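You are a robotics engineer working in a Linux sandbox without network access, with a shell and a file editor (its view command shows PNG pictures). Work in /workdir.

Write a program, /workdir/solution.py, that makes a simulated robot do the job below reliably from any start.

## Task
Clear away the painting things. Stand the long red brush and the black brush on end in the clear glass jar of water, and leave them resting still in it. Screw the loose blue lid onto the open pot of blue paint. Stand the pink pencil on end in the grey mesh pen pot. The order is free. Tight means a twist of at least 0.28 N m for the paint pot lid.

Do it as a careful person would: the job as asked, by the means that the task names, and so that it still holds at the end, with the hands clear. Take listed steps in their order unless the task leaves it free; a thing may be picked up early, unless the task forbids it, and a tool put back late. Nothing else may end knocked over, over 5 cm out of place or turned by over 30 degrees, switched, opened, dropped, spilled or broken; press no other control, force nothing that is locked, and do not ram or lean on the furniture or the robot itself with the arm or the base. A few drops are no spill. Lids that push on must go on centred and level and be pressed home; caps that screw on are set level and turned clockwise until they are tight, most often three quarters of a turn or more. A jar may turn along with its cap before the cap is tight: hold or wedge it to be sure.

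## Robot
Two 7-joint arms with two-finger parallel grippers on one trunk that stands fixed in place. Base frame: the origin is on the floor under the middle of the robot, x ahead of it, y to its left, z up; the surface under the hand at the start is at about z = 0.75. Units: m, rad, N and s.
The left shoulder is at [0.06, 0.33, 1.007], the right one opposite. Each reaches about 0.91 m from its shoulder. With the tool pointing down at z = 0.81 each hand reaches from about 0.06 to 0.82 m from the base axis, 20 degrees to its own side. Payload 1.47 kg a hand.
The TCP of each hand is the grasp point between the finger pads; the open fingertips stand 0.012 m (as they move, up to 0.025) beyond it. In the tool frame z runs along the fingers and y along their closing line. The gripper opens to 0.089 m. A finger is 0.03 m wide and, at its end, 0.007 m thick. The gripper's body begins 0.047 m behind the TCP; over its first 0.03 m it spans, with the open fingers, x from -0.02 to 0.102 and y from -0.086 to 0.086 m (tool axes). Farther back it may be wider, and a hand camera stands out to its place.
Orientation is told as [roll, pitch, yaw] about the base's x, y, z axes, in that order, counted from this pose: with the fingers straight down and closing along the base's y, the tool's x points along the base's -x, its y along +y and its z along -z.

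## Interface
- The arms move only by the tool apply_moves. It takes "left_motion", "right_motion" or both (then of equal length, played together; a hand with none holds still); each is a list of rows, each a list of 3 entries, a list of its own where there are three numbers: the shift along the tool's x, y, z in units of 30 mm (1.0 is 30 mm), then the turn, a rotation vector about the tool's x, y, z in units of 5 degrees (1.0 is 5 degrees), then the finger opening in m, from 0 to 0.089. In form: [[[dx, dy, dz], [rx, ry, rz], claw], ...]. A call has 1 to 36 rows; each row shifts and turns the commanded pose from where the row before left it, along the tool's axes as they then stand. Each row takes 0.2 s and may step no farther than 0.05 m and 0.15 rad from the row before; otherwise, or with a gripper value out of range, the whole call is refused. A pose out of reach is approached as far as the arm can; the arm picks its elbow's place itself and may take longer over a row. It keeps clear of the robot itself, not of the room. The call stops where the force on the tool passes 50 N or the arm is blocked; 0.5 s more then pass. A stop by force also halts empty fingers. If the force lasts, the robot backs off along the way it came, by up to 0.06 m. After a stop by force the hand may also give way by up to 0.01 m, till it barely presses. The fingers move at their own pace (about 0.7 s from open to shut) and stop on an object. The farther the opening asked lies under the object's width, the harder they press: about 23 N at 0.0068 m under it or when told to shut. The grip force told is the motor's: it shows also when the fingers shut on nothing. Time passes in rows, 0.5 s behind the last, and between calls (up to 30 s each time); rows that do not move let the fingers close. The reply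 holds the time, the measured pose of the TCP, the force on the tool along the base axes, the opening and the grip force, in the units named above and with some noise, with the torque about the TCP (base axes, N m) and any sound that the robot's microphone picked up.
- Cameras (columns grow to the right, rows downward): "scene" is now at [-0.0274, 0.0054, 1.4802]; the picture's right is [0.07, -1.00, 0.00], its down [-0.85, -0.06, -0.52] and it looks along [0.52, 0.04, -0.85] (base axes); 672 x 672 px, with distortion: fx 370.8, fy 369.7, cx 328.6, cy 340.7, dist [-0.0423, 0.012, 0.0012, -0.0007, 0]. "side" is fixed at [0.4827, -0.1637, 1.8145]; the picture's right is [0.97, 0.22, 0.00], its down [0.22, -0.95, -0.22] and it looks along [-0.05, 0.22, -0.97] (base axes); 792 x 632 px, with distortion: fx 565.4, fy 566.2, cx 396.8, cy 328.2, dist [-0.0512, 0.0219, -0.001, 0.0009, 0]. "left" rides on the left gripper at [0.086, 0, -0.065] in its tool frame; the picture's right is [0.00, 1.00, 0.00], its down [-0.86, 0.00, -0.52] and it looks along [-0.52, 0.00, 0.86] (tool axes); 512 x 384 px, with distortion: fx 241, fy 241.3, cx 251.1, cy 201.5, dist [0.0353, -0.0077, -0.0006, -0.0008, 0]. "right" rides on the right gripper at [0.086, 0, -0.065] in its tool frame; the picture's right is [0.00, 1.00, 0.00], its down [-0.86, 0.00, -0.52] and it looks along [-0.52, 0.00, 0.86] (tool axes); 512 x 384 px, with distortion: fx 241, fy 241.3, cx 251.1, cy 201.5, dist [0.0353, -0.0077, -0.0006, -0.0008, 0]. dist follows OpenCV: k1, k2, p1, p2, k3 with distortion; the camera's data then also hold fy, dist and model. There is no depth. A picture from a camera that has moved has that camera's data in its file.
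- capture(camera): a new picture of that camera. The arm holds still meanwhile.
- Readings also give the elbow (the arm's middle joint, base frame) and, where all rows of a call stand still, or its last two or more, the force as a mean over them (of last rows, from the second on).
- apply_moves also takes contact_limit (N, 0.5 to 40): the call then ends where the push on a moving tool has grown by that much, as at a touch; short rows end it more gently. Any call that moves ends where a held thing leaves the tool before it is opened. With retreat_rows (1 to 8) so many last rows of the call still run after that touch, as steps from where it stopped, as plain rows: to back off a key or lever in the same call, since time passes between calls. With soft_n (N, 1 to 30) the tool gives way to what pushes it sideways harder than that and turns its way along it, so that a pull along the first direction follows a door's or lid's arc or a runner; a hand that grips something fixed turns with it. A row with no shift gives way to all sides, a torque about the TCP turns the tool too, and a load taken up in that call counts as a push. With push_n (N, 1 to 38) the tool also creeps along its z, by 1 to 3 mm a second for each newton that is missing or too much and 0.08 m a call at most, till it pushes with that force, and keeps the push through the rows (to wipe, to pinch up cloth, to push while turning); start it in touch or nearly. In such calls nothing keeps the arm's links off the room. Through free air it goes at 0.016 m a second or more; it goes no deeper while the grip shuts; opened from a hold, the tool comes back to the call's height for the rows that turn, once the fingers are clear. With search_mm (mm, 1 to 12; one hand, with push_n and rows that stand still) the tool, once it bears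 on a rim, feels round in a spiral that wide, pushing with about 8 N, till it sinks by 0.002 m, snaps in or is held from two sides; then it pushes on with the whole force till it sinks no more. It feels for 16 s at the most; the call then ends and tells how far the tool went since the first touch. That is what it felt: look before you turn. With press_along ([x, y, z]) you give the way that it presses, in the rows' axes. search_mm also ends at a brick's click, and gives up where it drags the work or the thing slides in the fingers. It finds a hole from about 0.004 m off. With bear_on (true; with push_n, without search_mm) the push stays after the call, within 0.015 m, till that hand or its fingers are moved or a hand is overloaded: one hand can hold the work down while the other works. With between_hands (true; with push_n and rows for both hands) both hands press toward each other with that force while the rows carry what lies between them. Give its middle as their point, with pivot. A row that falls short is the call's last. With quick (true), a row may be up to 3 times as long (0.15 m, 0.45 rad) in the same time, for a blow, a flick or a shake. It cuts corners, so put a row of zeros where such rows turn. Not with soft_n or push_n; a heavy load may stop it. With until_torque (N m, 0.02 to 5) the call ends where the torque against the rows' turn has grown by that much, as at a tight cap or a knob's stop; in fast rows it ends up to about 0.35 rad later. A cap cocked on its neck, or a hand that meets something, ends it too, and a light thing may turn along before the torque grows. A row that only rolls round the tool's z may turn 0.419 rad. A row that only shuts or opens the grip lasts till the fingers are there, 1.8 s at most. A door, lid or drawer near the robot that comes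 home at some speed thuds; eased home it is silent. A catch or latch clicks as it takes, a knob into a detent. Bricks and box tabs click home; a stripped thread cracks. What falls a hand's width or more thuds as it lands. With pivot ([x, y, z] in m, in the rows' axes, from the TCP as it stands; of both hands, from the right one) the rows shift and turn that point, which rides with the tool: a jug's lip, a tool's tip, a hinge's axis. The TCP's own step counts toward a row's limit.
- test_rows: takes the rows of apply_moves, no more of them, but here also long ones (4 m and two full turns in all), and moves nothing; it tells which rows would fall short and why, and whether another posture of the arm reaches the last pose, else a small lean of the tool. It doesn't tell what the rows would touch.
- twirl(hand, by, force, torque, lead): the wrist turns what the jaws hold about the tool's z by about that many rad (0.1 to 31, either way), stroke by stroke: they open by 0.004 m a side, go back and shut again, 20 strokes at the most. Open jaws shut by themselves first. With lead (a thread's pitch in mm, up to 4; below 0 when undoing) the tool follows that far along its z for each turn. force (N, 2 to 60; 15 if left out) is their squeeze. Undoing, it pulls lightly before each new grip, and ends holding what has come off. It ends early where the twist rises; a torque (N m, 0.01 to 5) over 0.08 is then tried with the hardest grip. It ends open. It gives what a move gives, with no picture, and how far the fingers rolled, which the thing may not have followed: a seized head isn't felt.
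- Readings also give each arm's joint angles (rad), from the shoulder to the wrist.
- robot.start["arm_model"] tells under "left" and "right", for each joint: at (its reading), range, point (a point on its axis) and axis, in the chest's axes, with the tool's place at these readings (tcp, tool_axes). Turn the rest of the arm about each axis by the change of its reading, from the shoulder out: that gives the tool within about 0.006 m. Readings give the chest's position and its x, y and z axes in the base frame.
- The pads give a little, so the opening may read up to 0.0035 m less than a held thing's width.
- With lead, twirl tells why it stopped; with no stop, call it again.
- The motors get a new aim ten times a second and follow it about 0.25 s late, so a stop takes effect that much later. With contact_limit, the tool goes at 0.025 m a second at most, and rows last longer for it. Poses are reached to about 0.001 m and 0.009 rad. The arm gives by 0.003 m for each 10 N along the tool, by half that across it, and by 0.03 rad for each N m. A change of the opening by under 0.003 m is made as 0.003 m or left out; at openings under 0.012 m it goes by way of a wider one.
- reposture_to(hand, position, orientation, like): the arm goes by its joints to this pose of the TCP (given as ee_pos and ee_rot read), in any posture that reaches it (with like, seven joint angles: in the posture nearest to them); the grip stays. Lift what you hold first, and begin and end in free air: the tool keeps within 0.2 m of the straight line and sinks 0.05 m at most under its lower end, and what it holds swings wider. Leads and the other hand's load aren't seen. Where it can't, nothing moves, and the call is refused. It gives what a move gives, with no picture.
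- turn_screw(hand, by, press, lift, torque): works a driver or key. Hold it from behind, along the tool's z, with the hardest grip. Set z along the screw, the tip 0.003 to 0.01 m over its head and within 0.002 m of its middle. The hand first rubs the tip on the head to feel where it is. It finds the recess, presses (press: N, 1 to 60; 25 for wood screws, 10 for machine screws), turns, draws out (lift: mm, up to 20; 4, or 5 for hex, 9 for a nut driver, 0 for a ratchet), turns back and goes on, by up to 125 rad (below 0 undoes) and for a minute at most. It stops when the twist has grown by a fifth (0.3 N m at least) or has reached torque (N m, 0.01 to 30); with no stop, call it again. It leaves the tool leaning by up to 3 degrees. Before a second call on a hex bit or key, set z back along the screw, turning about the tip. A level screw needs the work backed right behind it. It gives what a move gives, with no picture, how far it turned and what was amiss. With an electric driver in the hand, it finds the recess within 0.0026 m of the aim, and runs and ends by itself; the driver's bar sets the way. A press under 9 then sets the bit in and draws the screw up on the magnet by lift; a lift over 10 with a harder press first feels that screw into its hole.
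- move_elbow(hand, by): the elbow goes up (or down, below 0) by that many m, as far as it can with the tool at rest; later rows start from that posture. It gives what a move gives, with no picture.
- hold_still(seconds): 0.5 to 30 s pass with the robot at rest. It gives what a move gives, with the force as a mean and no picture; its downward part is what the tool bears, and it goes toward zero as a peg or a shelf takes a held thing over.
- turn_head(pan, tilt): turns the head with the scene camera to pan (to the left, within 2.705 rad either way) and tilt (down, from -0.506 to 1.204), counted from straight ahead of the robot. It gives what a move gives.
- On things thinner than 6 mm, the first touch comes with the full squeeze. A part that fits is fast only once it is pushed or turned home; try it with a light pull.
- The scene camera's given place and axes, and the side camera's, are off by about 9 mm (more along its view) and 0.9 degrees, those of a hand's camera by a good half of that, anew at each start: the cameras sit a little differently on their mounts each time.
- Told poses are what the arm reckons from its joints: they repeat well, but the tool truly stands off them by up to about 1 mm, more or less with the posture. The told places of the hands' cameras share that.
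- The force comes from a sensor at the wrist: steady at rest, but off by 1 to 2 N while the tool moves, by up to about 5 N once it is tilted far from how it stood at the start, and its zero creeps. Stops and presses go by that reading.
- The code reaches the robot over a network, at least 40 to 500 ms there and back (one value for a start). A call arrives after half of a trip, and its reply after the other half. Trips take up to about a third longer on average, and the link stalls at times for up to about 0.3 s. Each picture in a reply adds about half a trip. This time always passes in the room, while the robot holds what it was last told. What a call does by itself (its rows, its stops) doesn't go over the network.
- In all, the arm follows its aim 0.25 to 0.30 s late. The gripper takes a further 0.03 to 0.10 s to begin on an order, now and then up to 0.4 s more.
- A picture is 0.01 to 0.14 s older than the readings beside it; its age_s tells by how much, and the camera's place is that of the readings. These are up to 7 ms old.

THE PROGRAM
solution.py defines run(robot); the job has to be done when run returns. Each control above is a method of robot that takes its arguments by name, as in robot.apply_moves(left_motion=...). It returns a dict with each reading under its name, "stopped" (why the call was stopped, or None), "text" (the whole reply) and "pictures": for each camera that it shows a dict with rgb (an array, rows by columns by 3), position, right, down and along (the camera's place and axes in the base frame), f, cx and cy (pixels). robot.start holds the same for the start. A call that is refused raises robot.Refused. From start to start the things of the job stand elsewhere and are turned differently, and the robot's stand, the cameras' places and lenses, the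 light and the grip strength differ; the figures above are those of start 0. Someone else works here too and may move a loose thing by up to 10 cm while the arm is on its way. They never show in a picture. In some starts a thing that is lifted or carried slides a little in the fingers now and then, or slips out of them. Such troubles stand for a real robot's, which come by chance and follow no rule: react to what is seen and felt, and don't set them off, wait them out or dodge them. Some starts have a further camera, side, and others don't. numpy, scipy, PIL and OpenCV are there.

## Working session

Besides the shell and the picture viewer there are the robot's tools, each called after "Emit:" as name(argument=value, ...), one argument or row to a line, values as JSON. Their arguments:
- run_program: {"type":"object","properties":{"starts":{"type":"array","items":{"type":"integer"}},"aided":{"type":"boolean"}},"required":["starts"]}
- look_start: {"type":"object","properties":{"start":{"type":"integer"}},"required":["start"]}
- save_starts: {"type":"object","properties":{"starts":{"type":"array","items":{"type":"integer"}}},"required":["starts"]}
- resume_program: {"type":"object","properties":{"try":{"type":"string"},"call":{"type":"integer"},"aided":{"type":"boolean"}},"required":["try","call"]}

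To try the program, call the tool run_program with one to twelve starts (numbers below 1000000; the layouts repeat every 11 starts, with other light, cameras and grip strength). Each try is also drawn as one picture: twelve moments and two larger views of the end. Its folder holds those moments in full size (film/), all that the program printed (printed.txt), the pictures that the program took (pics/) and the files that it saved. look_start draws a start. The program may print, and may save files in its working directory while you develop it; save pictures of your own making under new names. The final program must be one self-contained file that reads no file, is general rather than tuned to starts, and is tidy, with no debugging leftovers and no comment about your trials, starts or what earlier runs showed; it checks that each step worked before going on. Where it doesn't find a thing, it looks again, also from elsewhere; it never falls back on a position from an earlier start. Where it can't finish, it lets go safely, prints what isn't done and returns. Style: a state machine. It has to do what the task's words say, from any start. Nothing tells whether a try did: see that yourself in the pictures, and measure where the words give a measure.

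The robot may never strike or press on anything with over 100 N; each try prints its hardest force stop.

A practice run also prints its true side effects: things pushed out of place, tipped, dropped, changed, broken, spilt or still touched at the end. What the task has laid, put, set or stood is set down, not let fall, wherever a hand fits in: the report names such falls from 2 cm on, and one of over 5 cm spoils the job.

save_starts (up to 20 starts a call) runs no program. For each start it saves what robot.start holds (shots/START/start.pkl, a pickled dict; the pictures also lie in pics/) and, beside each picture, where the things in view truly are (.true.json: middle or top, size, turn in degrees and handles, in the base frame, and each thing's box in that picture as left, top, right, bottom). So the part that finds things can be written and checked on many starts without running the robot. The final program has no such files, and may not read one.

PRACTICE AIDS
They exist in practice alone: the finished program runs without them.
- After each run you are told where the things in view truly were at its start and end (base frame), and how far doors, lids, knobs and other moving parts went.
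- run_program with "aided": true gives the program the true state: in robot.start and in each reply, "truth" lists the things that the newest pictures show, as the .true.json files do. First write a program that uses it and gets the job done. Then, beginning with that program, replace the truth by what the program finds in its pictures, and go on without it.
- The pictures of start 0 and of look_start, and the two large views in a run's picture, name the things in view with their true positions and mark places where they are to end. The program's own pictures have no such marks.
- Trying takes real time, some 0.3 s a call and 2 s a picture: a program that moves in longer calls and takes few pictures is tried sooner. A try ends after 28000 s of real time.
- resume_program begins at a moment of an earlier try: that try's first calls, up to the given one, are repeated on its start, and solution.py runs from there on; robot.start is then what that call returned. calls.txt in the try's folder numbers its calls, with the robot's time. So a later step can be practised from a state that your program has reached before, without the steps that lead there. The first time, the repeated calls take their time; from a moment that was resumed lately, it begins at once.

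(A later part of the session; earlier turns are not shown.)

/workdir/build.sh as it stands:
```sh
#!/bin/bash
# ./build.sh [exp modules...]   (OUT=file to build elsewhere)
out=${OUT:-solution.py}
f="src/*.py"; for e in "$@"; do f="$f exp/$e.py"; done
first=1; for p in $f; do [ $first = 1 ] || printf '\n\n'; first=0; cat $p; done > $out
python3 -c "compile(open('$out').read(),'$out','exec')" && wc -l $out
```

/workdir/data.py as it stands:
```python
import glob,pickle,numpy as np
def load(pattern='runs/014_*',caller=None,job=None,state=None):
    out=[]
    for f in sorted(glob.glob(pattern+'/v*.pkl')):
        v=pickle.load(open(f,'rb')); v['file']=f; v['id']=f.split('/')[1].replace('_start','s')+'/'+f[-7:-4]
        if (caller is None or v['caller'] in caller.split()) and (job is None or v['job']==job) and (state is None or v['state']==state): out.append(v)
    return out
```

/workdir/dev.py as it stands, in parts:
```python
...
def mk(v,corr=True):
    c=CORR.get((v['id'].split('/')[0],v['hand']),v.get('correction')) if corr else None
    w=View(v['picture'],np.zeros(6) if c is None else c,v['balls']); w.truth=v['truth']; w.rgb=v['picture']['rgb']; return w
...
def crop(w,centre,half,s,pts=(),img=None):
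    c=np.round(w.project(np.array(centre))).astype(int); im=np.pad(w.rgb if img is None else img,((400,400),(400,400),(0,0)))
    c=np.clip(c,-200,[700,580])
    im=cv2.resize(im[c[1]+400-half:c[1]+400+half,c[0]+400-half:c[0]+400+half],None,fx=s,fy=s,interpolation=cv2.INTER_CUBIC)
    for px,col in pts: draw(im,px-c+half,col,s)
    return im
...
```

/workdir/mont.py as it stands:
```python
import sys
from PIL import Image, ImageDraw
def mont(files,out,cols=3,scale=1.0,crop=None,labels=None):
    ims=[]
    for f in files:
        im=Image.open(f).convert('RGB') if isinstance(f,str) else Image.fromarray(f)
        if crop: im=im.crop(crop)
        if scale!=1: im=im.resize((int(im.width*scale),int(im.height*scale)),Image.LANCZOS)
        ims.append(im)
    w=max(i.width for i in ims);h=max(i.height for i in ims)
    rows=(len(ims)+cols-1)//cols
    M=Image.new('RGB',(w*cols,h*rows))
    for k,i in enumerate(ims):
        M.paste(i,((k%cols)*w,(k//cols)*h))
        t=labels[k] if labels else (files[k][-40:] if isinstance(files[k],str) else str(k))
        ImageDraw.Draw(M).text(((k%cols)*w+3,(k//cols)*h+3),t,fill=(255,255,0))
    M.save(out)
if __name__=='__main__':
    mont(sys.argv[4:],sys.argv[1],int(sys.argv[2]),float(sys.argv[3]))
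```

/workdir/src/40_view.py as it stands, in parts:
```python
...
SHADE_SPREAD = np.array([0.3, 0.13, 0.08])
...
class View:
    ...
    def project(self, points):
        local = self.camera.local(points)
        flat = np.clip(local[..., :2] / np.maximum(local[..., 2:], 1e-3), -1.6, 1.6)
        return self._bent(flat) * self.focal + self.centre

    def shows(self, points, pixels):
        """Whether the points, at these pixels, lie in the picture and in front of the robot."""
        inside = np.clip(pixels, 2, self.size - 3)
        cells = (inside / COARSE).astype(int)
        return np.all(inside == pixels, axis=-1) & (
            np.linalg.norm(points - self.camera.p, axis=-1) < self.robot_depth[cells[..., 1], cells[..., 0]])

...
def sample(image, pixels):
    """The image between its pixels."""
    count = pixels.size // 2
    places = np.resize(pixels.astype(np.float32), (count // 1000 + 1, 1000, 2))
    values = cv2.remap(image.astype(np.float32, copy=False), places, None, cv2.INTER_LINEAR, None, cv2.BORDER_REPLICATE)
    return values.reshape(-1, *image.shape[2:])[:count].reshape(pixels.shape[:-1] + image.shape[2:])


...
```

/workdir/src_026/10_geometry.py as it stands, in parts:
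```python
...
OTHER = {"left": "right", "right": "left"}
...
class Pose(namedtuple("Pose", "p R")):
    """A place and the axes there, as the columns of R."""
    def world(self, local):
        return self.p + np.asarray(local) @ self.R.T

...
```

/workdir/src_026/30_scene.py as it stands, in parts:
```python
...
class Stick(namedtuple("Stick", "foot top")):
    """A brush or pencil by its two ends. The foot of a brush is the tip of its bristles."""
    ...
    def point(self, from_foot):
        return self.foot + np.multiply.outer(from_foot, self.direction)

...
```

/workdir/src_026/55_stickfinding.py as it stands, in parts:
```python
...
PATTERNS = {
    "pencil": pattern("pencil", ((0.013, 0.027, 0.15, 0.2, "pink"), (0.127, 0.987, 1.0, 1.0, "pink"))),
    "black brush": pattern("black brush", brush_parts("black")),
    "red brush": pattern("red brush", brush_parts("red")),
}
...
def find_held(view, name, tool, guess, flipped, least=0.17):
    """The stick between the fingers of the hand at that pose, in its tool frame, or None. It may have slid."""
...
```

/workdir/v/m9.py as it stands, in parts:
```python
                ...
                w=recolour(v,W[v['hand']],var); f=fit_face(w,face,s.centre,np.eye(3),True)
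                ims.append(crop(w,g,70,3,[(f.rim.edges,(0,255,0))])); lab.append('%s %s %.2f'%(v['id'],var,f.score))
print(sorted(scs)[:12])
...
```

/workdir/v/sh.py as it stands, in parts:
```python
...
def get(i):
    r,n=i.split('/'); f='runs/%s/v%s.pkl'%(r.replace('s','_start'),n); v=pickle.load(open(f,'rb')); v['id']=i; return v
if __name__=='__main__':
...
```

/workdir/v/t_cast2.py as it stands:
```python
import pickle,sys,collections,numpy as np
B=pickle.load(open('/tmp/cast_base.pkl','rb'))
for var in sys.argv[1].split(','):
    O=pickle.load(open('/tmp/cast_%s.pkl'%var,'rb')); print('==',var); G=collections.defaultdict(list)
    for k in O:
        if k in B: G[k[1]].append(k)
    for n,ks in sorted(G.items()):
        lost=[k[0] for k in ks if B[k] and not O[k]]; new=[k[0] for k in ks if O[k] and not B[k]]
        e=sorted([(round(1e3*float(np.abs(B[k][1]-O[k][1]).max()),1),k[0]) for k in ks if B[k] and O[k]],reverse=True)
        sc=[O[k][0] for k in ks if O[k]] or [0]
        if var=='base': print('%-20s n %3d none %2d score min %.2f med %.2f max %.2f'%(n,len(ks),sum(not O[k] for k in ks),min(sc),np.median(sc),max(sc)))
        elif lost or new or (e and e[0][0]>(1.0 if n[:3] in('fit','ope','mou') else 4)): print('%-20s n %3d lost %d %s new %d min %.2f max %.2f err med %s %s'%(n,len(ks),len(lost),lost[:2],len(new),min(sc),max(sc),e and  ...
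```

```bash
cd /workdir && ./build.sh > /dev/null; grep -E "START_THREAD|sits_right|fit_lid|TIGHTEN" runs/027_start77/log.txt | cut -c1-150; for d in runs/027_*; do echo $d surveys $(grep -c ' SURVEY' $d/log.txt) looks $(grep -c 'look_down' $d/log.txt); done; time python3 v/t_cast.py 'runs/022_*,runs/024_*,runs/027_*' base && python3 v/t_cast2.py base && python3 - <<'E'
import pickle
B=pickle.load(open('/tmp/cast_base.pkl','rb'))
for n in ('survey black brush','survey red brush','survey pencil','survey jar','survey pen pot','held red brush','held black brush','held pencil','hover black brush','across jar','check black brush'):
    print(n,sorted((round(float(v[0]),2) if v else -1,k[0]) for k,v in B.items() if k[1]==n and (not v or v[0]>0))[:9])
E
```

```text
  72.6        fit_lid z 139.1 tilt 1.3 from guess [ 0.6 -0.4  0.2] err [1.7 0.1 1.1] lid-pot true [ 1. -1.]
  85.3        fit_lid z 57.3 tilt 0.4 from guess [-0.6 -0.4  0.6] err [ 1.4 -0.   1.3] lid-pot true [0. 0.]
  85.3 START_THREAD lid call 63 cpu 12
  97.5    view 20 left sits_right call 69
  97.5        fit_lid z 54.5 tilt 0.6 from guess [ 1.5 -0.9  0.5] err [ 1.4 -0.7 -0.5] lid-pot true [0. 0.]
 100.2    view 21 left sits_right call 71
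 100.2        fit_lid z 54.0 tilt 1.0 from guess [ 0.1  0.7 -0. ] err [ 1.4  0.1 -1. ] lid-pot true [0. 0.]
 100.2 TIGHTEN lid call 71 cpu 12
 172.7    view 24 left sits_right call 129
 172.7        fit_lid z 52.7 tilt 0.4 from guess [-1.1 -0.3 -1.3] err [ 0.3 -3.1 -1.3] lid-pot true [0. 0.]
runs/027_start70 surveys 5 looks 22
runs/027_start73 surveys 6 looks 26
runs/027_start77 surveys 6 looks 26
base done
== base
across jar           n  81 none  0 score min 0.54 med 0.79 max 0.98
across pen pot       n  37 none  0 score min 0.71 med 0.85 max 0.94
check black brush    n  36 none  0 score min 0.66 med 0.97 max 1.17
check pencil         n  36 none  0 score min 1.37 med 1.51 max 1.67
check red brush      n  36 none  0 score min 0.96 med 1.24 max 1.36
closed pot           n  72 none  0 score min 1.00 med 1.00 max 1.00
fit _is_seated       n  41 none  0 score min 0.00 med 0.01 max 0.04
fit seat             n  41 none  0 score min 0.01 med 0.02 max 0.05
fit sits             n  75 none  0 score min 0.00 med 0.01 max 0.02
held black brush     n  42 none  2 score min 0.19 med 0.54 max 0.65
held pencil          n  37 none  0 score min 0.52 med 0.64 max 0.77
held red brush       n  39 none  0 score min 0.18 med 0.49 max 0.72
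hollow               n  36 none  0 score min 0.00 med 0.00 max 0.00
hollow on pot        n  75 none  0 score min 0.00 med 0.00 max 0.00
hover black brush    n  53 none  0 score min 0.61 med 0.75 max 0.82
hover lid            n  36 none  0 score min 0.94 med 1.00 max 1.00
hover pencil         n  39 none  0 score min 0.85 med 0.88 max 0.91
hover red brush      n  42 none  0 score min 0.65 med 0.85 max 0.90
lid0                 n  72 none  0 score min 0.81 med 1.00 max 1.00
mount                n  72 none  0 score min 0.00 med 0.00 max 0.00
open pot             n  41 none  0 score min 1.00 med 1.00 max 1.00
survey black brush   n  98 none  3 score min 0.28 med 1.05 max 2.23
survey closed pot    n  98 none 36 score min 0.00 med 0.00 max 0.00
survey jar           n  98 none  0 score min 0.00 med 0.00 max 0.00
survey lid           n  98 none 62 score min 0.00 med 0.00 max 0.00
survey open pot      n  98 none 62 score min 0.00 med 0.00 max 0.00
survey pen pot       n  98 none  0 score min 0.00 med 0.00 max 0.00
survey pencil        n  98 none  0 score min 0.86 med 1.98 max 2.65
survey red brush     n  98 none  0 score min 0.62 med 1.25 max 2.53
survey black brush [(-1, '022s50/046'), (-1, '023s61/045'), (-1, '023s63/045'), (0.28, '022s46/050'), (0.29, '024s7013/039'), (0.3, '027s73/072'), (0.39, '024s9017/045'), (0.42, '023s56/050'), (0.44, '024s4007/045')]
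survey red brush [(0.62, '023s58/045'), (0.72, '022s49/012'), (0.73, '022s54/012'), (0.74, '024s6011/040'), (0.75, '022s54/034'), (0.81, '023s60/012'), (0.82, '024s6011/012'), (0.84, '024s11021/012'), (0.86, '023s65/039')]
survey pencil [(0.86, '024s7013/050'), (0.98, '024s7013/039'), (1.12, '022s46/050'), (1.12, '024s3005/054'), (1.15, '022s54/052'), (1.18, '023s57/045'), (1.2, '022s46/032'), (1.23, '023s61/045'), (1.23, '023s65/034')]
survey jar []
survey pen pot []
held red brush [(0.18, '022s47/041'), (0.19, '022s47/042'), (0.24, '022s50/040'), (0.26, '022s45/039'), (0.26, '022s50/039'), (0.36, '023s61/039'), (0.4, '024s9017/039'), (0.4, '027s77/066'), (0.41, '022s52/039')]
held black brush [(-1, '024s3005/032'), (-1, '024s3005/033'), (0.19, '024s3005/034'), (0.3, '024s1001/038'), (0.3, '027s77/053'), (0.31, '022s55/040'), (0.39, '023s66/044'), (0.4, '027s73/053'), (0.43, '022s54/032')]
held pencil [(0.52, '022s52/025'), (0.54, '024s5009/025'), (0.55, '023s59/025'), (0.56, '022s50/025'), (0.56, '023s56/025'), (0.56, '023s57/025'), (0.57, '022s45/025'), (0.57, '022s48/025'), (0.57, '023s61/025')]
hover black brush [(0.61, '024s5009/031'), (0.61, '027s70/047'), (0.62, '024s10019/031'), (0.68, '022s48/031'), (0.68, '023s57/031'), (0.69, '022s46/031'), (0.69, '022s46/036'), (0.69, '023s62/031'), (0.7, '027s77/044')]
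across jar [(0.54, '022s46/044'), (0.56, '022s45/032'), (0.58, '022s54/039'), (0.6, '022s47/041'), (0.6, '024s11021/043'), (0.6, '027s70/062'), (0.62, '023s59/039'), (0.62, '023s66/051'), (0.62, '024s4007/039')]
check black brush [(0.66, '022s54/041'), (0.71, '022s55/042'), (0.77, '024s1001/040'), (0.77, '024s11021/038'), (0.88, '022s45/034'), (0.88, '024s4007/034'), (0.88, '027s77/055'), (0.89, '023s66/046'), (0.89, '024s7013/034')]
real	5m4.474s
user	9m11.387s
sys	0m15.511s
```

```bash
cd /workdir && cat > v/m10.py <<'E'
import sys; sys.path.insert(0,'/workdir')
from dev import *
ims=[];lab=[]
for i in ('022s47/041','022s50/039','022s45/039','024s1001/038','027s77/053','022s55/040'):
    v=pickle.load(open('runs/%s/v%s.pkl'%(i.split('/')[0].replace('s','_start'),i[-3:]),'rb')); v['id']='x/'+i
    w=mk(v); a=v['arms'][OTHER[v['hand']]]; name,pl=a['load']; P=Pose(a['p'],a['R']); g=Stick(*pl)
    s=find_held(w,name,P,g,False,-1); st=Stick(*P.world(np.array(s.place)))
    pts=st.point(PATTERNS[name].places); px=w.project(pts); sh=w.shows(pts,px)
    print(i,'%.2f'%s.score,'shown',''.join('x' if k else '.' for k in sh),np.median(sample(w.shades,w.project(st.point(np.linspace(0.065,0.1,8))))*SHADE_SPREAD,axis=0),np.median(sample(w.shades,w.project(st.point(np.linspace(0.15,0.175,8))))*SHADE_SPREAD,axis=0))
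    ims.append(crop(w,st.middle,110,2.2,[(px[~sh],(0,255,255))])); lab.append('%s %s %.2f'%(i,name,s.score))
mont(ims,'v/a.png',3,1.0,labels=lab)
E
python3 v/m10.py
```

```text
022s47/041 0.18 shown xxxxxxxxxxxxxxxxxxxxx........................x.x.x. [-1.1034 -0.6836  0.4464] [-1.9109  0.2884  0.0129]
022s50/039 0.26 shown xxxxxxxxxxxxxxxxxxxxx........................x.x.x. [-1.0302 -0.5581  0.4221] [-1.6465  0.3301 -0.0025]
022s45/039 0.26 shown xxxxxxxxxxxxxxxxxxxxx........................x.x.x. [-1.1821 -0.7396  0.4652] [-1.6318  0.2528 -0.0047]
024s1001/038 0.30 shown xxxxxxxxxxxxxxxxxxxx........xxxxxxxxxxxxx.x. [-0.9226  0.419   0.0282] [-0.7761  0.46    0.0003]
027s77/053 0.30 shown xxxxxxxxxxxxxxxxxxxx.........xxxxxxxxxxxxxx. [-0.9472  0.466   0.0043] [-0.9207  0.6539 -0.0358]
022s55/040 0.31 shown xxxxxxxxxxxxxxxxxxxxx.......xxxxxxxxxxx.x.x. [-0.8803  0.4671  0.0057] [-0.2875  0.4895 -0.0042]
```

View /workdir/v/a.png

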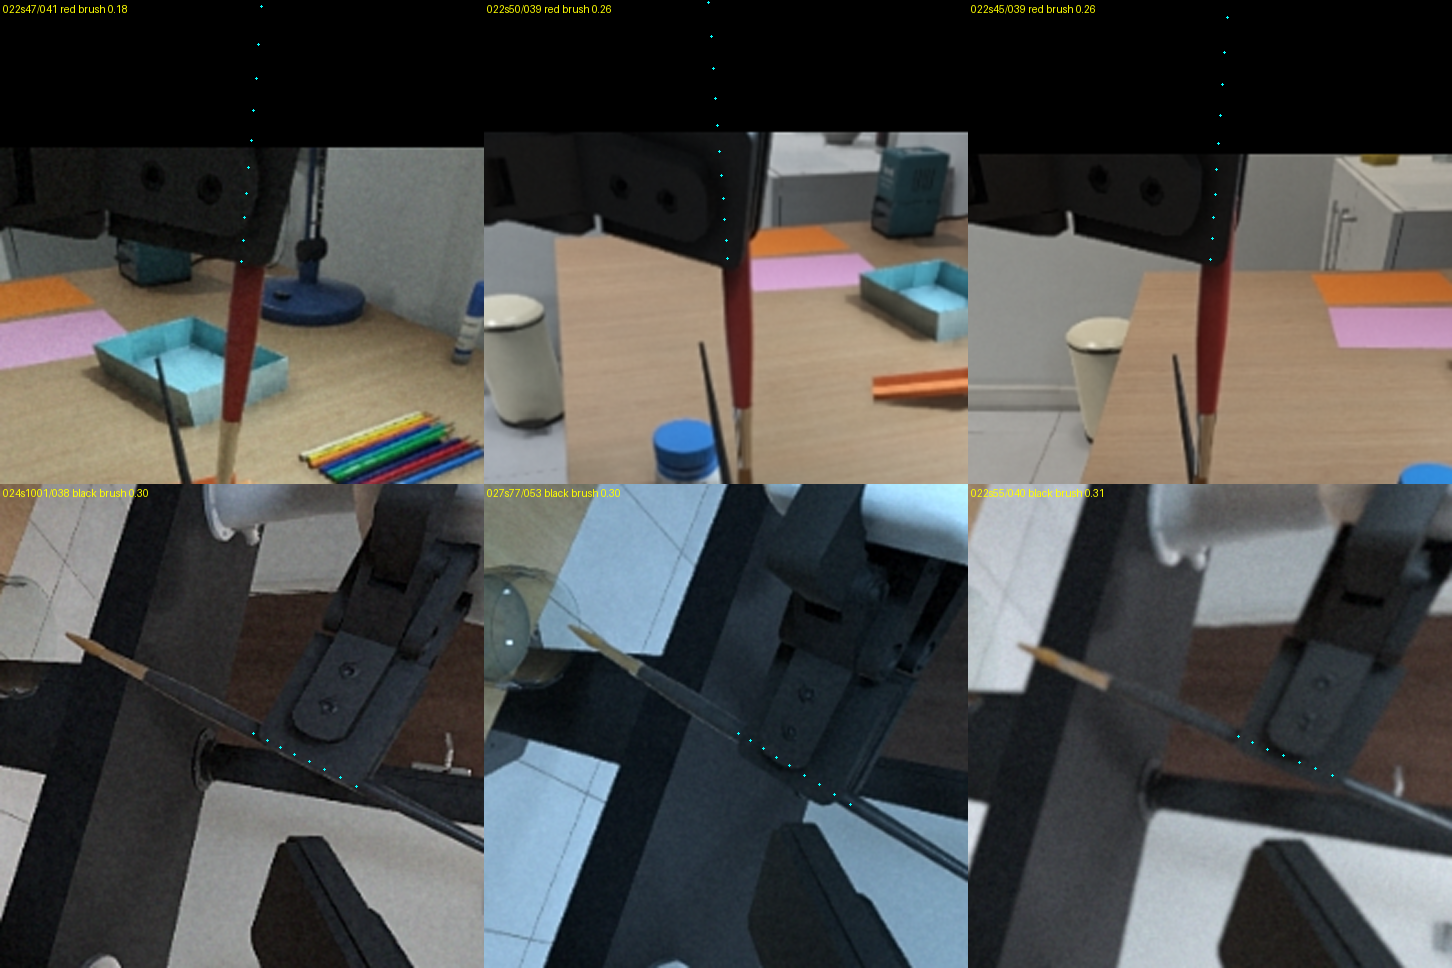

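```bash
cd /workdir && ./build.sh && awk 'length>120' solution.py; grep -nE "open\(|pickle|truth|DEV|import os|import sys|inject" solution.py; cp solution.py final_b.py; rm -rf src_027; cp -r src src_027; md5sum solution.py
```

```text
2141 solution.py
b71e66a46b836a619a256ab6eba4bc0e  solution.py
```

Emit:
run_program(
  starts=[78,79,80,81,82,83,84,85,86,87,88],
)

```text
start 78: the program ran to its end; ended at 386 s after 234 calls; force stops 0; side effects: none; picture: runs/028_start78/film.png
truly, at the start (base frame, m): art brush middle [0.589, 0.292, 0.755], turned -98.0 degrees; rinsing jar middle [0.496, -0.029, 0.794], turned -99.0 degrees; paste brush middle [0.503, -0.431, 0.754], turned -5.0 degrees; paint pot middle [0.642, 0.085, 0.775], turned 151.0 degrees; coloured pencil middle [0.697, -0.035, 0.753], turned -33.0 degrees; pen pot middle [0.566, -0.221, 0.799], turned -149.0 degrees; paint pot lid middle [0.5, 0.15, 0.756], turned -90.0 degrees; paper swim ring middle [0.685, -0.265, 0.75], its own corners [[0.674, -0.254, 0.75], [0.674, -0.276, 0.75], [0.696, -0.276, 0.75], [0.696, -0.254, 0.75]], 100% lying open; paper swim ring middle [0.68, -0.335, 0.75], its own corners [[0.669, -0.324, 0.75], [0.669, -0.346, 0.75], [0.691, -0.346, 0.75], [0.691, -0.325, 0.75]], 100% lying open
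truly, at the end (base frame, m): art brush middle [0.518, -0.047, 0.851], turned 147.0 degrees; rinsing jar middle [0.496, -0.029, 0.794], turned -99.0 degrees; paste brush middle [0.514, -0.035, 0.831], turned 150.0 degrees; paint pot middle [0.644, 0.082, 0.775], turned 134.0 degrees; coloured pencil middle [0.567, -0.213, 0.815], turned -96.0 degrees; pen pot middle [0.566, -0.221, 0.799], turned -149.0 degrees
truly, parts that move: black binder clip upper wire turns from 0 (shut) to 160 (open) degrees: -0 at the start, -0 to -0 on the way, -0 at the end; black binder clip jaw turns from 0 (shut) to 38 (open) degrees: -0 at the start, -0 to -0 on the way, -0 at the end; black binder clip lower wire turns from 0 (shut) to 160 (open) degrees: -0 at the start, -0 to -0 on the way, -0 at the end; hot glue rod slides from 0 (shut) to 45 (open) mm: 0 at the start, 0 to 0 on the way, 0 at the end; glue gun trigger slides from 0 (shut) to 10 (open) mm: -0 at the start, -0 to -0 on the way, -0 at the end
the lid is tight at a twist of 0.46 N m
done: screw the lid tight onto the paint pot
done: stand the pencil in the pen pot
done: stand the black brush in the jar
done: stand the red brush in the jar

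start 79: the program ran to its end; ended at 423 s after 243 calls; force stops 0; side effects: none; picture: runs/028_start79/film.png
truly, at the start (base frame, m): art brush middle [0.624, 0.241, 0.755], turned 137.0 degrees; rinsing jar middle [0.669, -0.089, 0.794], turned 104.0 degrees; paste brush middle [0.63, -0.512, 0.754], turned -43.0 degrees; paint pot middle [0.555, -0.061, 0.775], turned 73.0 degrees; coloured pencil middle [0.746, -0.196, 0.753], turned -27.0 degrees; pen pot middle [0.604, -0.33, 0.799], turned -2.0 degrees
truly, at the end (base frame, m): art brush middle [0.668, -0.06, 0.852], turned -99.0 degrees; rinsing jar middle [0.669, -0.089, 0.794], turned 104.0 degrees; paste brush middle [0.675, -0.072, 0.831], turned -101.0 degrees; paint pot middle [0.555, -0.064, 0.775], turned 63.0 degrees; coloured pencil middle [0.608, -0.323, 0.815], turned -121.0 degrees; pen pot middle [0.604, -0.33, 0.799], turned -2.0 degrees
truly, parts that move: black binder clip jaw turns from 0 (shut) to 38 (open) degrees: -0 at the start, -0 to -0 on the way, -0 at the end; black binder clip upper wire turns from 0 (shut) to 160 (open) degrees: -0 at the start, -0 to -0 on the way, -0 at the end; black binder clip lower wire turns from 0 (shut) to 160 (open) degrees: -0 at the start, -0 to -0 on the way, -0 at the end; hot glue rod slides from 0 (shut) to 45 (open) mm: 0 at the start, 0 to 0 on the way, 0 at the end; glue gun switch slides from 0 (shut) to 8 (open) mm: 0 at the start, 0 to 0 on the way, 0 at the end; glue gun trigger slides from 0 (shut) to 10 (open) mm: -0 at the start, -0 to -0 on the way, -0 at the end
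the lid is tight at a twist of 0.46 N m
done: screw the lid tight onto the paint pot
done: stand the pencil in the pen pot
done: stand the black brush in the jar
done: stand the red brush in the jar

start 80: the program ran to its end; ended at 413 s after 269 calls; force stops 0; side effects: none; picture: runs/028_start80/film.png
truly, at the start (base frame, m): art brush middle [0.564, 0.3, 0.755], turned 51.0 degrees; rinsing jar middle [0.695, -0.025, 0.794], turned -170.0 degrees; paste brush middle [0.542, -0.378, 0.754], turned 133.0 degrees; paint pot middle [0.435, -0.009, 0.775], turned 68.0 degrees; coloured pencil middle [0.688, -0.178, 0.753], turned -143.0 degrees; pen pot middle [0.417, -0.242, 0.799], turned 93.0 degrees; paint pot lid middle [0.5, 0.15, 0.756], turned -90.0 degrees; paper swim ring middle [0.685, -0.265, 0.75], its own corners [[0.674, -0.254, 0.75], [0.674, -0.276, 0.75], [0.696, -0.276, 0.75], [0.696, -0.254, 0.75]], 100% lying open
truly, at the end (base frame, m): art brush middle [0.72, -0.039, 0.852], turned 160.0 degrees; rinsing jar middle [0.695, -0.025, 0.794], turned -170.0 degrees; paste brush middle [0.696, -0.007, 0.831], turned -77.0 degrees; paint pot middle [0.437, -0.012, 0.775], turned 60.0 degrees; coloured pencil middle [0.42, -0.262, 0.823], turned -80.0 degrees; pen pot middle [0.417, -0.242, 0.799], turned 93.0 degrees
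truly, parts that move: black binder clip upper wire turns from 0 (shut) to 160 (open) degrees: -0 at the start, -0 to -0 on the way, -0 at the end; black binder clip jaw turns from 0 (shut) to 38 (open) degrees: -0 at the start, -0 to -0 on the way, -0 at the end; black binder clip lower wire turns from 0 (shut) to 160 (open) degrees: -0 at the start, -0 to -0 on the way, -0 at the end; glue gun trigger slides from 0 (shut) to 10 (open) mm: -0 at the start, -0 to -0 on the way, -0 at the end
the lid is tight at a twist of 0.47 N m
TAKE_STICK: the fingers did not close on the red brush where they should
done: screw the lid tight onto the paint pot
done: stand the pencil in the pen pot
done: stand the black brush in the jar
done: stand the red brush in the jar

start 81: the program ran to its end; ended at 786 s after 395 calls; force stops 0; side effects: none; picture: runs/028_start81/film.png
truly, at the start (base frame, m): art brush middle [0.595, 0.184, 0.755], turned -14.0 degrees; rinsing jar middle [0.506, -0.05, 0.794], turned -168.0 degrees; paste brush middle [0.641, -0.309, 0.754], turned 35.0 degrees; paint pot middle [0.68, 0.031, 0.775], turned 68.0 degrees; coloured pencil middle [0.724, -0.159, 0.753], turned 3.0 degrees; pen pot middle [0.499, -0.211, 0.799], turned -76.0 degrees; paint pot lid middle [0.55, 0.1, 0.756], turned -90.0 degrees
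truly, at the end (base frame, m): art brush middle [0.503, -0.079, 0.851], turned 82.0 degrees; rinsing jar middle [0.506, -0.05, 0.794], turned -168.0 degrees; paste brush middle [0.641, -0.309, 0.754], turned 35.0 degrees; paint pot middle [0.682, 0.029, 0.775], turned 57.0 degrees; coloured pencil middle [0.501, -0.203, 0.815], turned -103.0 degrees; pen pot middle [0.499, -0.211, 0.799], turned -76.0 degrees
truly, parts that move: black binder clip jaw turns from 0 (shut) to 38 (open) degrees: -0 at the start, -0 to -0 on the way, -0 at the end; black binder clip upper wire turns from 0 (shut) to 160 (open) degrees: -0 at the start, -0 to -0 on the way, -0 at the end; black binder clip lower wire turns from 0 (shut) to 160 (open) degrees: -0 at the start, -0 to -0 on the way, -0 at the end; glue gun trigger slides from 0 (shut) to 10 (open) mm: -0 at the start, -0 to -0 on the way, -0 at the end; hot glue rod slides from 0 (shut) to 45 (open) mm: 0 at the start, 0 to 0 on the way, 0 at the end
the lid is tight at a twist of 0.46 N m
TAKE_STICK: the fingers do not reach the table beside the black brush
TAKE_STICK: the fingers do not reach the table beside the black brush
TAKE_STICK: the fingers do not reach the table beside the black brush
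TAKE_STICK: the fingers do not reach the table beside the black brush
TAKE_STICK: the fingers do not reach the table beside the black brush
TAKE_STICK: the fingers do not reach the table beside the black brush
TAKE_STICK: the fingers do not reach the table beside the black brush
TAKE_STICK: the fingers do not reach the table beside the black brush
TAKE_STICK: the fingers do not reach the table beside the black brush
done: screw the lid tight onto the paint pot
done: stand the pencil in the pen pot
NOT DONE: stand the black brush in the jar
done: stand the red brush in the jar

start 82: the program ran to its end; ended at 368 s after 237 calls; force stops 0; side effects: none; picture: runs/028_start82/film.png
truly, at the start (base frame, m): art brush middle [0.538, 0.423, 0.755], turned 93.0 degrees; rinsing jar middle [0.601, 0.029, 0.794], turned 52.0 degrees; paste brush middle [0.446, -0.266, 0.754], turned -133.0 degrees; paint pot middle [0.462, 0.041, 0.775], turned 93.0 degrees; coloured pencil middle [0.693, -0.139, 0.753], turned 5.0 degrees; pen pot middle [0.441, -0.092, 0.799], turned -64.0 degrees; paint pot lid middle [0.5, 0.2, 0.756], turned -90.0 degrees; paper slide middle [0.756, 0.163, 0.761], its own corners [[0.7, 0.208, 0.758], [0.685, 0.173, 0.758], [0.794, 0.132, 0.75], [0.805, 0.157, 0.75]], 75% lying open
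truly, at the end (base frame, m): art brush middle [0.611, 0.001, 0.852], turned 122.0 degrees; rinsing jar middle [0.601, 0.029, 0.794], turned 52.0 degrees; paste brush middle [0.597, 0.047, 0.831], turned -76.0 degrees; paint pot middle [0.463, 0.041, 0.775], turned 91.0 degrees; coloured pencil middle [0.441, -0.084, 0.815], turned -80.0 degrees; pen pot middle [0.441, -0.092, 0.799], turned -64.0 degrees
truly, parts that move: black binder clip upper wire turns from 0 (shut) to 160 (open) degrees: -0 at the start, -0 to -0 on the way, -0 at the end; black binder clip jaw turns from 0 (shut) to 38 (open) degrees: -0 at the start, -0 to -0 on the way, -0 at the end; black binder clip lower wire turns from 0 (shut) to 160 (open) degrees: -0 at the start, -0 to -0 on the way, -0 at the end
the lid is tight at a twist of 0.51 N m
done: screw the lid tight onto the paint pot
done: stand the pencil in the pen pot
done: stand the black brush in the jar
done: stand the red brush in the jar

start 83: the program ran to its end; ended at 379 s after 245 calls; force stops 0; side effects: none; picture: runs/028_start83/film.png
truly, at the start (base frame, m): art brush middle [0.656, 0.194, 0.755], turned -4.0 degrees; rinsing jar middle [0.533, -0.192, 0.794], turned 69.0 degrees; paste brush middle [0.517, -0.507, 0.754], turned -15.0 degrees; paint pot middle [0.529, -0.029, 0.775], turned 31.0 degrees; coloured pencil middle [0.752, -0.223, 0.753], turned 66.0 degrees; pen pot middle [0.607, -0.412, 0.799], turned 81.0 degrees
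truly, at the end (base frame, m): art brush middle [0.539, -0.22, 0.851], turned 97.0 degrees; rinsing jar middle [0.533, -0.192, 0.794], turned 69.0 degrees; paste brush middle [0.53, -0.211, 0.832], turned 101.0 degrees; paint pot middle [0.53, -0.034, 0.775], turned 18.0 degrees; coloured pencil middle [0.615, -0.407, 0.815], turned -121.0 degrees; pen pot middle [0.607, -0.412, 0.799], turned 81.0 degrees
truly, parts that move: black binder clip jaw turns from 0 (shut) to 38 (open) degrees: -0 at the start, -0 to -0 on the way, -0 at the end; black binder clip upper wire turns from 0 (shut) to 160 (open) degrees: -0 at the start, -0 to -0 on the way, -0 at the end; black binder clip lower wire turns from 0 (shut) to 160 (open) degrees: -0 at the start, -0 to -0 on the way, -0 at the end; hot glue rod slides from 0 (shut) to 45 (open) mm: 0 at the start, 0 to 0 on the way, 0 at the end; glue gun switch slides from 0 (shut) to 8 (open) mm: 0 at the start, 0 to 0 on the way, 0 at the end; glue gun trigger slides from 0 (shut) to 10 (open) mm: -0 at the start, -0 to -0 on the way, -0 at the end
the lid is tight at a twist of 0.49 N m
done: screw the lid tight onto the paint pot
done: stand the pencil in the pen pot
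done: stand the black brush in the jar
done: stand the red brush in the jar

start 84: the program ran to its end; ended at 419 s after 230 calls; force stops 0; side effects: none; picture: runs/028_start84/film.png
truly, at the start (base frame, m): art brush middle [0.589, 0.325, 0.755], turned 140.0 degrees; rinsing jar middle [0.541, 0.112, 0.794], turned -32.0 degrees; paste brush middle [0.349, -0.348, 0.754], turned 99.0 degrees; paint pot middle [0.375, 0.041, 0.775], turned -140.0 degrees; coloured pencil middle [0.6, -0.134, 0.753], turned -138.0 degrees; pen pot middle [0.421, -0.175, 0.799], turned 29.0 degrees; paint pot lid middle [0.45, 0.15, 0.756], turned -90.0 degrees
truly, at the end (base frame, m): art brush middle [0.568, 0.102, 0.851], turned 155.0 degrees; rinsing jar middle [0.541, 0.112, 0.794], turned -32.0 degrees; paste brush middle [0.555, 0.099, 0.831], turned 151.0 degrees; paint pot middle [0.378, 0.04, 0.775], turned -158.0 degrees; coloured pencil middle [0.431, -0.194, 0.823], turned -60.0 degrees; pen pot middle [0.421, -0.175, 0.799], turned 29.0 degrees
truly, parts that move: black binder clip upper wire turns from 0 (shut) to 160 (open) degrees: -0 at the start, -0 to -0 on the way, -0 at the end; black binder clip jaw turns from 0 (shut) to 38 (open) degrees: -0 at the start, -0 to -0 on the way, -0 at the end; black binder clip lower wire turns from 0 (shut) to 160 (open) degrees: -0 at the start, -0 to -0 on the way, -0 at the end; hot glue rod slides from 0 (shut) to 45 (open) mm: 0 at the start, 0 to 0 on the way, 0 at the end
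the lid is tight at a twist of 0.50 N m
done: screw the lid tight onto the paint pot
done: stand the pencil in the pen pot
done: stand the black brush in the jar
done: stand the red brush in the jar

start 85: the program ran to its end; ended at 386 s after 266 calls; force stops 0; side effects: none; picture: runs/028_start85/film.png
truly, at the start (base frame, m): art brush middle [0.516, 0.374, 0.755], turned -162.0 degrees; rinsing jar middle [0.548, 0.021, 0.794], turned -39.0 degrees; paste brush middle [0.371, -0.052, 0.754], turned 53.0 degrees; paint pot middle [0.392, 0.093, 0.775], turned 125.0 degrees; coloured pencil middle [0.605, -0.087, 0.753], turned 2.0 degrees; pen pot middle [0.457, -0.271, 0.799], turned 2.0 degrees; paint pot lid middle [0.45, 0.2, 0.756], turned -90.0 degrees
truly, at the end (base frame, m): art brush middle [0.576, 0.021, 0.851], turned -174.0 degrees; rinsing jar middle [0.548, 0.021, 0.794], turned -39.0 degrees; paste brush middle [0.566, 0.027, 0.831], turned -175.0 degrees; paint pot middle [0.395, 0.095, 0.775], turned 96.0 degrees; coloured pencil middle [0.456, -0.279, 0.815], turned 81.0 degrees; pen pot middle [0.457, -0.271, 0.799], turned 2.0 degrees
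truly, parts that move: black binder clip upper wire turns from 0 (shut) to 160 (open) degrees: -0 at the start, -0 to -0 on the way, -0 at the end; black binder clip jaw turns from 0 (shut) to 38 (open) degrees: -0 at the start, -0 to -0 on the way, -0 at the end; black binder clip lower wire turns from 0 (shut) to 160 (open) degrees: -0 at the start, -0 to -0 on the way, -0 at the end; hot glue rod slides from 0 (shut) to 45 (open) mm: 0 at the start, 0 to 0 on the way, 0 at the end; glue gun switch slides from 0 (shut) to 8 (open) mm: 0 at the start, 0 to 0 on the way, 0 at the end; glue gun trigger slides from 0 (shut) to 10 (open) mm: -0 at the start, -0 to -0 on the way, -0 at the end
the lid is tight at a twist of 0.48 N m
TAKE_STICK: the fingers did not close on the black brush where they should
done: screw the lid tight onto the paint pot
done: stand the pencil in the pen pot
done: stand the black brush in the jar
done: stand the red brush in the jar

start 86: the program ran to its end; ended at 405 s after 261 calls; force stops 0; side effects: none; picture: runs/028_start86/film.png
truly, at the start (base frame, m): art brush middle [0.544, 0.334, 0.755], turned 170.0 degrees; rinsing jar middle [0.631, 0.051, 0.794], turned 173.0 degrees; paste brush middle [0.531, -0.249, 0.754], turned 71.0 degrees; paint pot middle [0.483, 0.069, 0.775], turned 36.0 degrees; coloured pencil middle [0.673, -0.076, 0.753], turned 60.0 degrees; pen pot middle [0.376, -0.125, 0.799], turned 66.0 degrees; paint pot lid middle [0.45, 0.2, 0.756], turned -90.0 degrees
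truly, at the end (base frame, m): art brush middle [0.66, 0.052, 0.851], turned -172.0 degrees; rinsing jar middle [0.631, 0.051, 0.794], turned 173.0 degrees; paste brush middle [0.648, 0.059, 0.831], turned -173.0 degrees; paint pot middle [0.487, 0.066, 0.775], turned 20.0 degrees; coloured pencil middle [0.383, -0.131, 0.815], turned 120.0 degrees; pen pot middle [0.376, -0.125, 0.799], turned 66.0 degrees
truly, parts that move: black binder clip upper wire turns from 0 (shut) to 160 (open) degrees: -0 at the start, -0 to -0 on the way, -0 at the end; black binder clip jaw turns from 0 (shut) to 38 (open) degrees: -0 at the start, -0 to -0 on the way, -0 at the end; black binder clip lower wire turns from 0 (shut) to 160 (open) degrees: -0 at the start, -0 to -0 on the way, -0 at the end; hot glue rod slides from 0 (shut) to 45 (open) mm: 0 at the start, 0 to 0 on the way, 0 at the end; glue gun switch slides from 0 (shut) to 8 (open) mm: 0 at the start, 0 to 0 on the way, 0 at the end; glue gun trigger slides from 0 (shut) to 10 (open) mm: -0 at the start, -0 to -0 on the way, -0 at the end
the lid is tight at a twist of 0.46 N m
TAKE_STICK: the fingers did not close on the black brush where they should
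done: screw the lid tight onto the paint pot
done: stand the pencil in the pen pot
done: stand the black brush in the jar
done: stand the red brush in the jar

start 87: the program ran to its end; ended at 691 s after 418 calls; force stops 0; side effects: none; picture: runs/028_start87/film.png
truly, at the start (base frame, m): art brush middle [0.444, 0.431, 0.755], turned -44.0 degrees; rinsing jar middle [0.501, 0.025, 0.794], turned 128.0 degrees; paste brush middle [0.644, -0.319, 0.754], turned -178.0 degrees; paint pot middle [0.639, 0.13, 0.775], turned 135.0 degrees; coloured pencil middle [0.656, -0.124, 0.753], turned 136.0 degrees; pen pot middle [0.486, -0.323, 0.799], turned -103.0 degrees; paint pot lid middle [0.5, 0.2, 0.756], turned -90.0 degrees
truly, at the end (base frame, m): art brush middle [0.506, 0.053, 0.851], turned -104.0 degrees; rinsing jar middle [0.501, 0.025, 0.794], turned 128.0 degrees; paste brush middle [0.512, 0.041, 0.831], turned -108.0 degrees; paint pot middle [0.642, 0.128, 0.775], turned 124.0 degrees; coloured pencil middle [0.484, -0.339, 0.823], turned -101.0 degrees; pen pot middle [0.486, -0.318, 0.799], turned -107.0 degrees
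truly, parts that move: black binder clip upper wire turns from 0 (shut) to 160 (open) degrees: -0 at the start, -0 to -0 on the way, -0 at the end; black binder clip jaw turns from 0 (shut) to 38 (open) degrees: -0 at the start, -0 to -0 on the way, -0 at the end; black binder clip lower wire turns from 0 (shut) to 160 (open) degrees: -0 at the start, -0 to -0 on the way, -0 at the end; hot glue rod slides from 0 (shut) to 45 (open) mm: 0 at the start, 0 to 0 on the way, 0 at the end; glue gun switch slides from 0 (shut) to 8 (open) mm: 0 at the start, 0 to 0 on the way, 0 at the end; glue gun trigger slides from 0 (shut) to 10 (open) mm: -0 at the start, -0 to -0 on the way, -0 at the end
CALIBRATE: the lid is nowhere to be seen
CALIBRATE: the lid is nowhere to be seen
CALIBRATE: the lid is nowhere to be seen
the lid is tight at a twist of 0.48 N m
CHOOSE: did not find what it takes to stand the pencil in the pen pot
STAND_STICK: found no way to the jar
done: screw the lid tight onto the paint pot
done: stand the pencil in the pen pot
done: stand the black brush in the jar
done: stand the red brush in the jar

start 88: the program ran to its end; ended at 504 s after 317 calls; force stops 0; side effects: none; picture: runs/028_start88/film.png
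truly, at the start (base frame, m): art brush middle [0.508, 0.383, 0.755], turned 42.0 degrees; rinsing jar middle [0.44, 0.105, 0.794], turned 127.0 degrees; paste brush middle [0.569, -0.177, 0.754], turned 178.0 degrees; paint pot middle [0.689, 0.089, 0.775], turned 27.0 degrees; coloured pencil middle [0.718, -0.114, 0.753], turned -123.0 degrees; pen pot middle [0.574, -0.26, 0.799], turned -142.0 degrees; paint pot lid middle [0.5, 0.2, 0.756], turned -90.0 degrees
truly, at the end (base frame, m): art brush middle [0.433, 0.077, 0.851], turned 81.0 degrees; rinsing jar middle [0.44, 0.105, 0.794], turned 127.0 degrees; paste brush middle [0.445, 0.123, 0.831], turned -89.0 degrees; paint pot middle [0.69, 0.087, 0.775], turned 15.0 degrees; coloured pencil middle [0.576, -0.25, 0.817], turned 81.0 degrees; pen pot middle [0.574, -0.26, 0.799], turned -142.0 degrees
truly, parts that move: black binder clip upper wire turns from 0 (shut) to 160 (open) degrees: -0 at the start, -0 to -0 on the way, -0 at the end; black binder clip jaw turns from 0 (shut) to 38 (open) degrees: -0 at the start, -0 to -0 on the way, -0 at the end; black binder clip lower wire turns from 0 (shut) to 160 (open) degrees: -0 at the start, -0 to -0 on the way, -0 at the end; hot glue rod slides from 0 (shut) to 45 (open) mm: 0 at the start, 0 to 0 on the way, 0 at the end; glue gun switch slides from 0 (shut) to 8 (open) mm: 0 at the start, 0 to 0 on the way, 0 at the end; glue gun trigger slides from 0 (shut) to 10 (open) mm: -0 at the start, -0 to -0 on the way, -0 at the end
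the lid is tight at a twist of 0.52 N m
SHIFT_STICK: the right arm was stopped: stopped in row 4 (right hand): the held thing left the tool; the commanded pose is now the measured one
done: screw the lid tight onto the paint pot
done: stand the pencil in the pen pot
done: stand the black brush in the jar
done: stand the red brush in the jar
```

```bash
cd /workdir && ls && ls runs | tail -30
```

```text
__pycache__
build.sh
cam.py
corr.pkl
data.py
dev.py
exp
final_a.py
final_b.py
mk.sh
mock
mock.py
mock_a.txt
mock_solution.py
mockall.sh
mont.py
pics
runs
shots
show.py
solution.py
src
src_017
src_020
src_022
src_024
src_026
src_027
start0
sub.py
sumry.sh
tools_truth.py
v
025_start40
025_start41
025_start42
025_start43
025_start44
026_start67
026_start68
026_start69
026_start70
026_start71
026_start72
026_start73
026_start74
026_start75
026_start76
026_start77
027_start70
027_start73
027_start77
028_start78
028_start79
028_start80
028_start81
028_start82
028_start83
028_start84
028_start85
028_start86
028_start87
028_start88
```

```bash
cd /workdir && cat runs/028_start81/printed.txt | head -60; ls runs/028_start81; wc -l runs/028_start81/calls.txt
```

```text
the lid is tight at a twist of 0.46 N m
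TAKE_STICK: the fingers do not reach the table beside the black brush
TAKE_STICK: the fingers do not reach the table beside the black brush
TAKE_STICK: the fingers do not reach the table beside the black brush
TAKE_STICK: the fingers do not reach the table beside the black brush
TAKE_STICK: the fingers do not reach the table beside the black brush
TAKE_STICK: the fingers do not reach the table beside the black brush
TAKE_STICK: the fingers do not reach the table beside the black brush
TAKE_STICK: the fingers do not reach the table beside the black brush
TAKE_STICK: the fingers do not reach the table beside the black brush
done: screw the lid tight onto the paint pot
done: stand the pencil in the pen pot
NOT DONE: stand the black brush in the jar
done: stand the red brush in the jar
calls.txt
film
film.png
pics
printed.txt
solution.py
395 runs/028_start81/calls.txt
```

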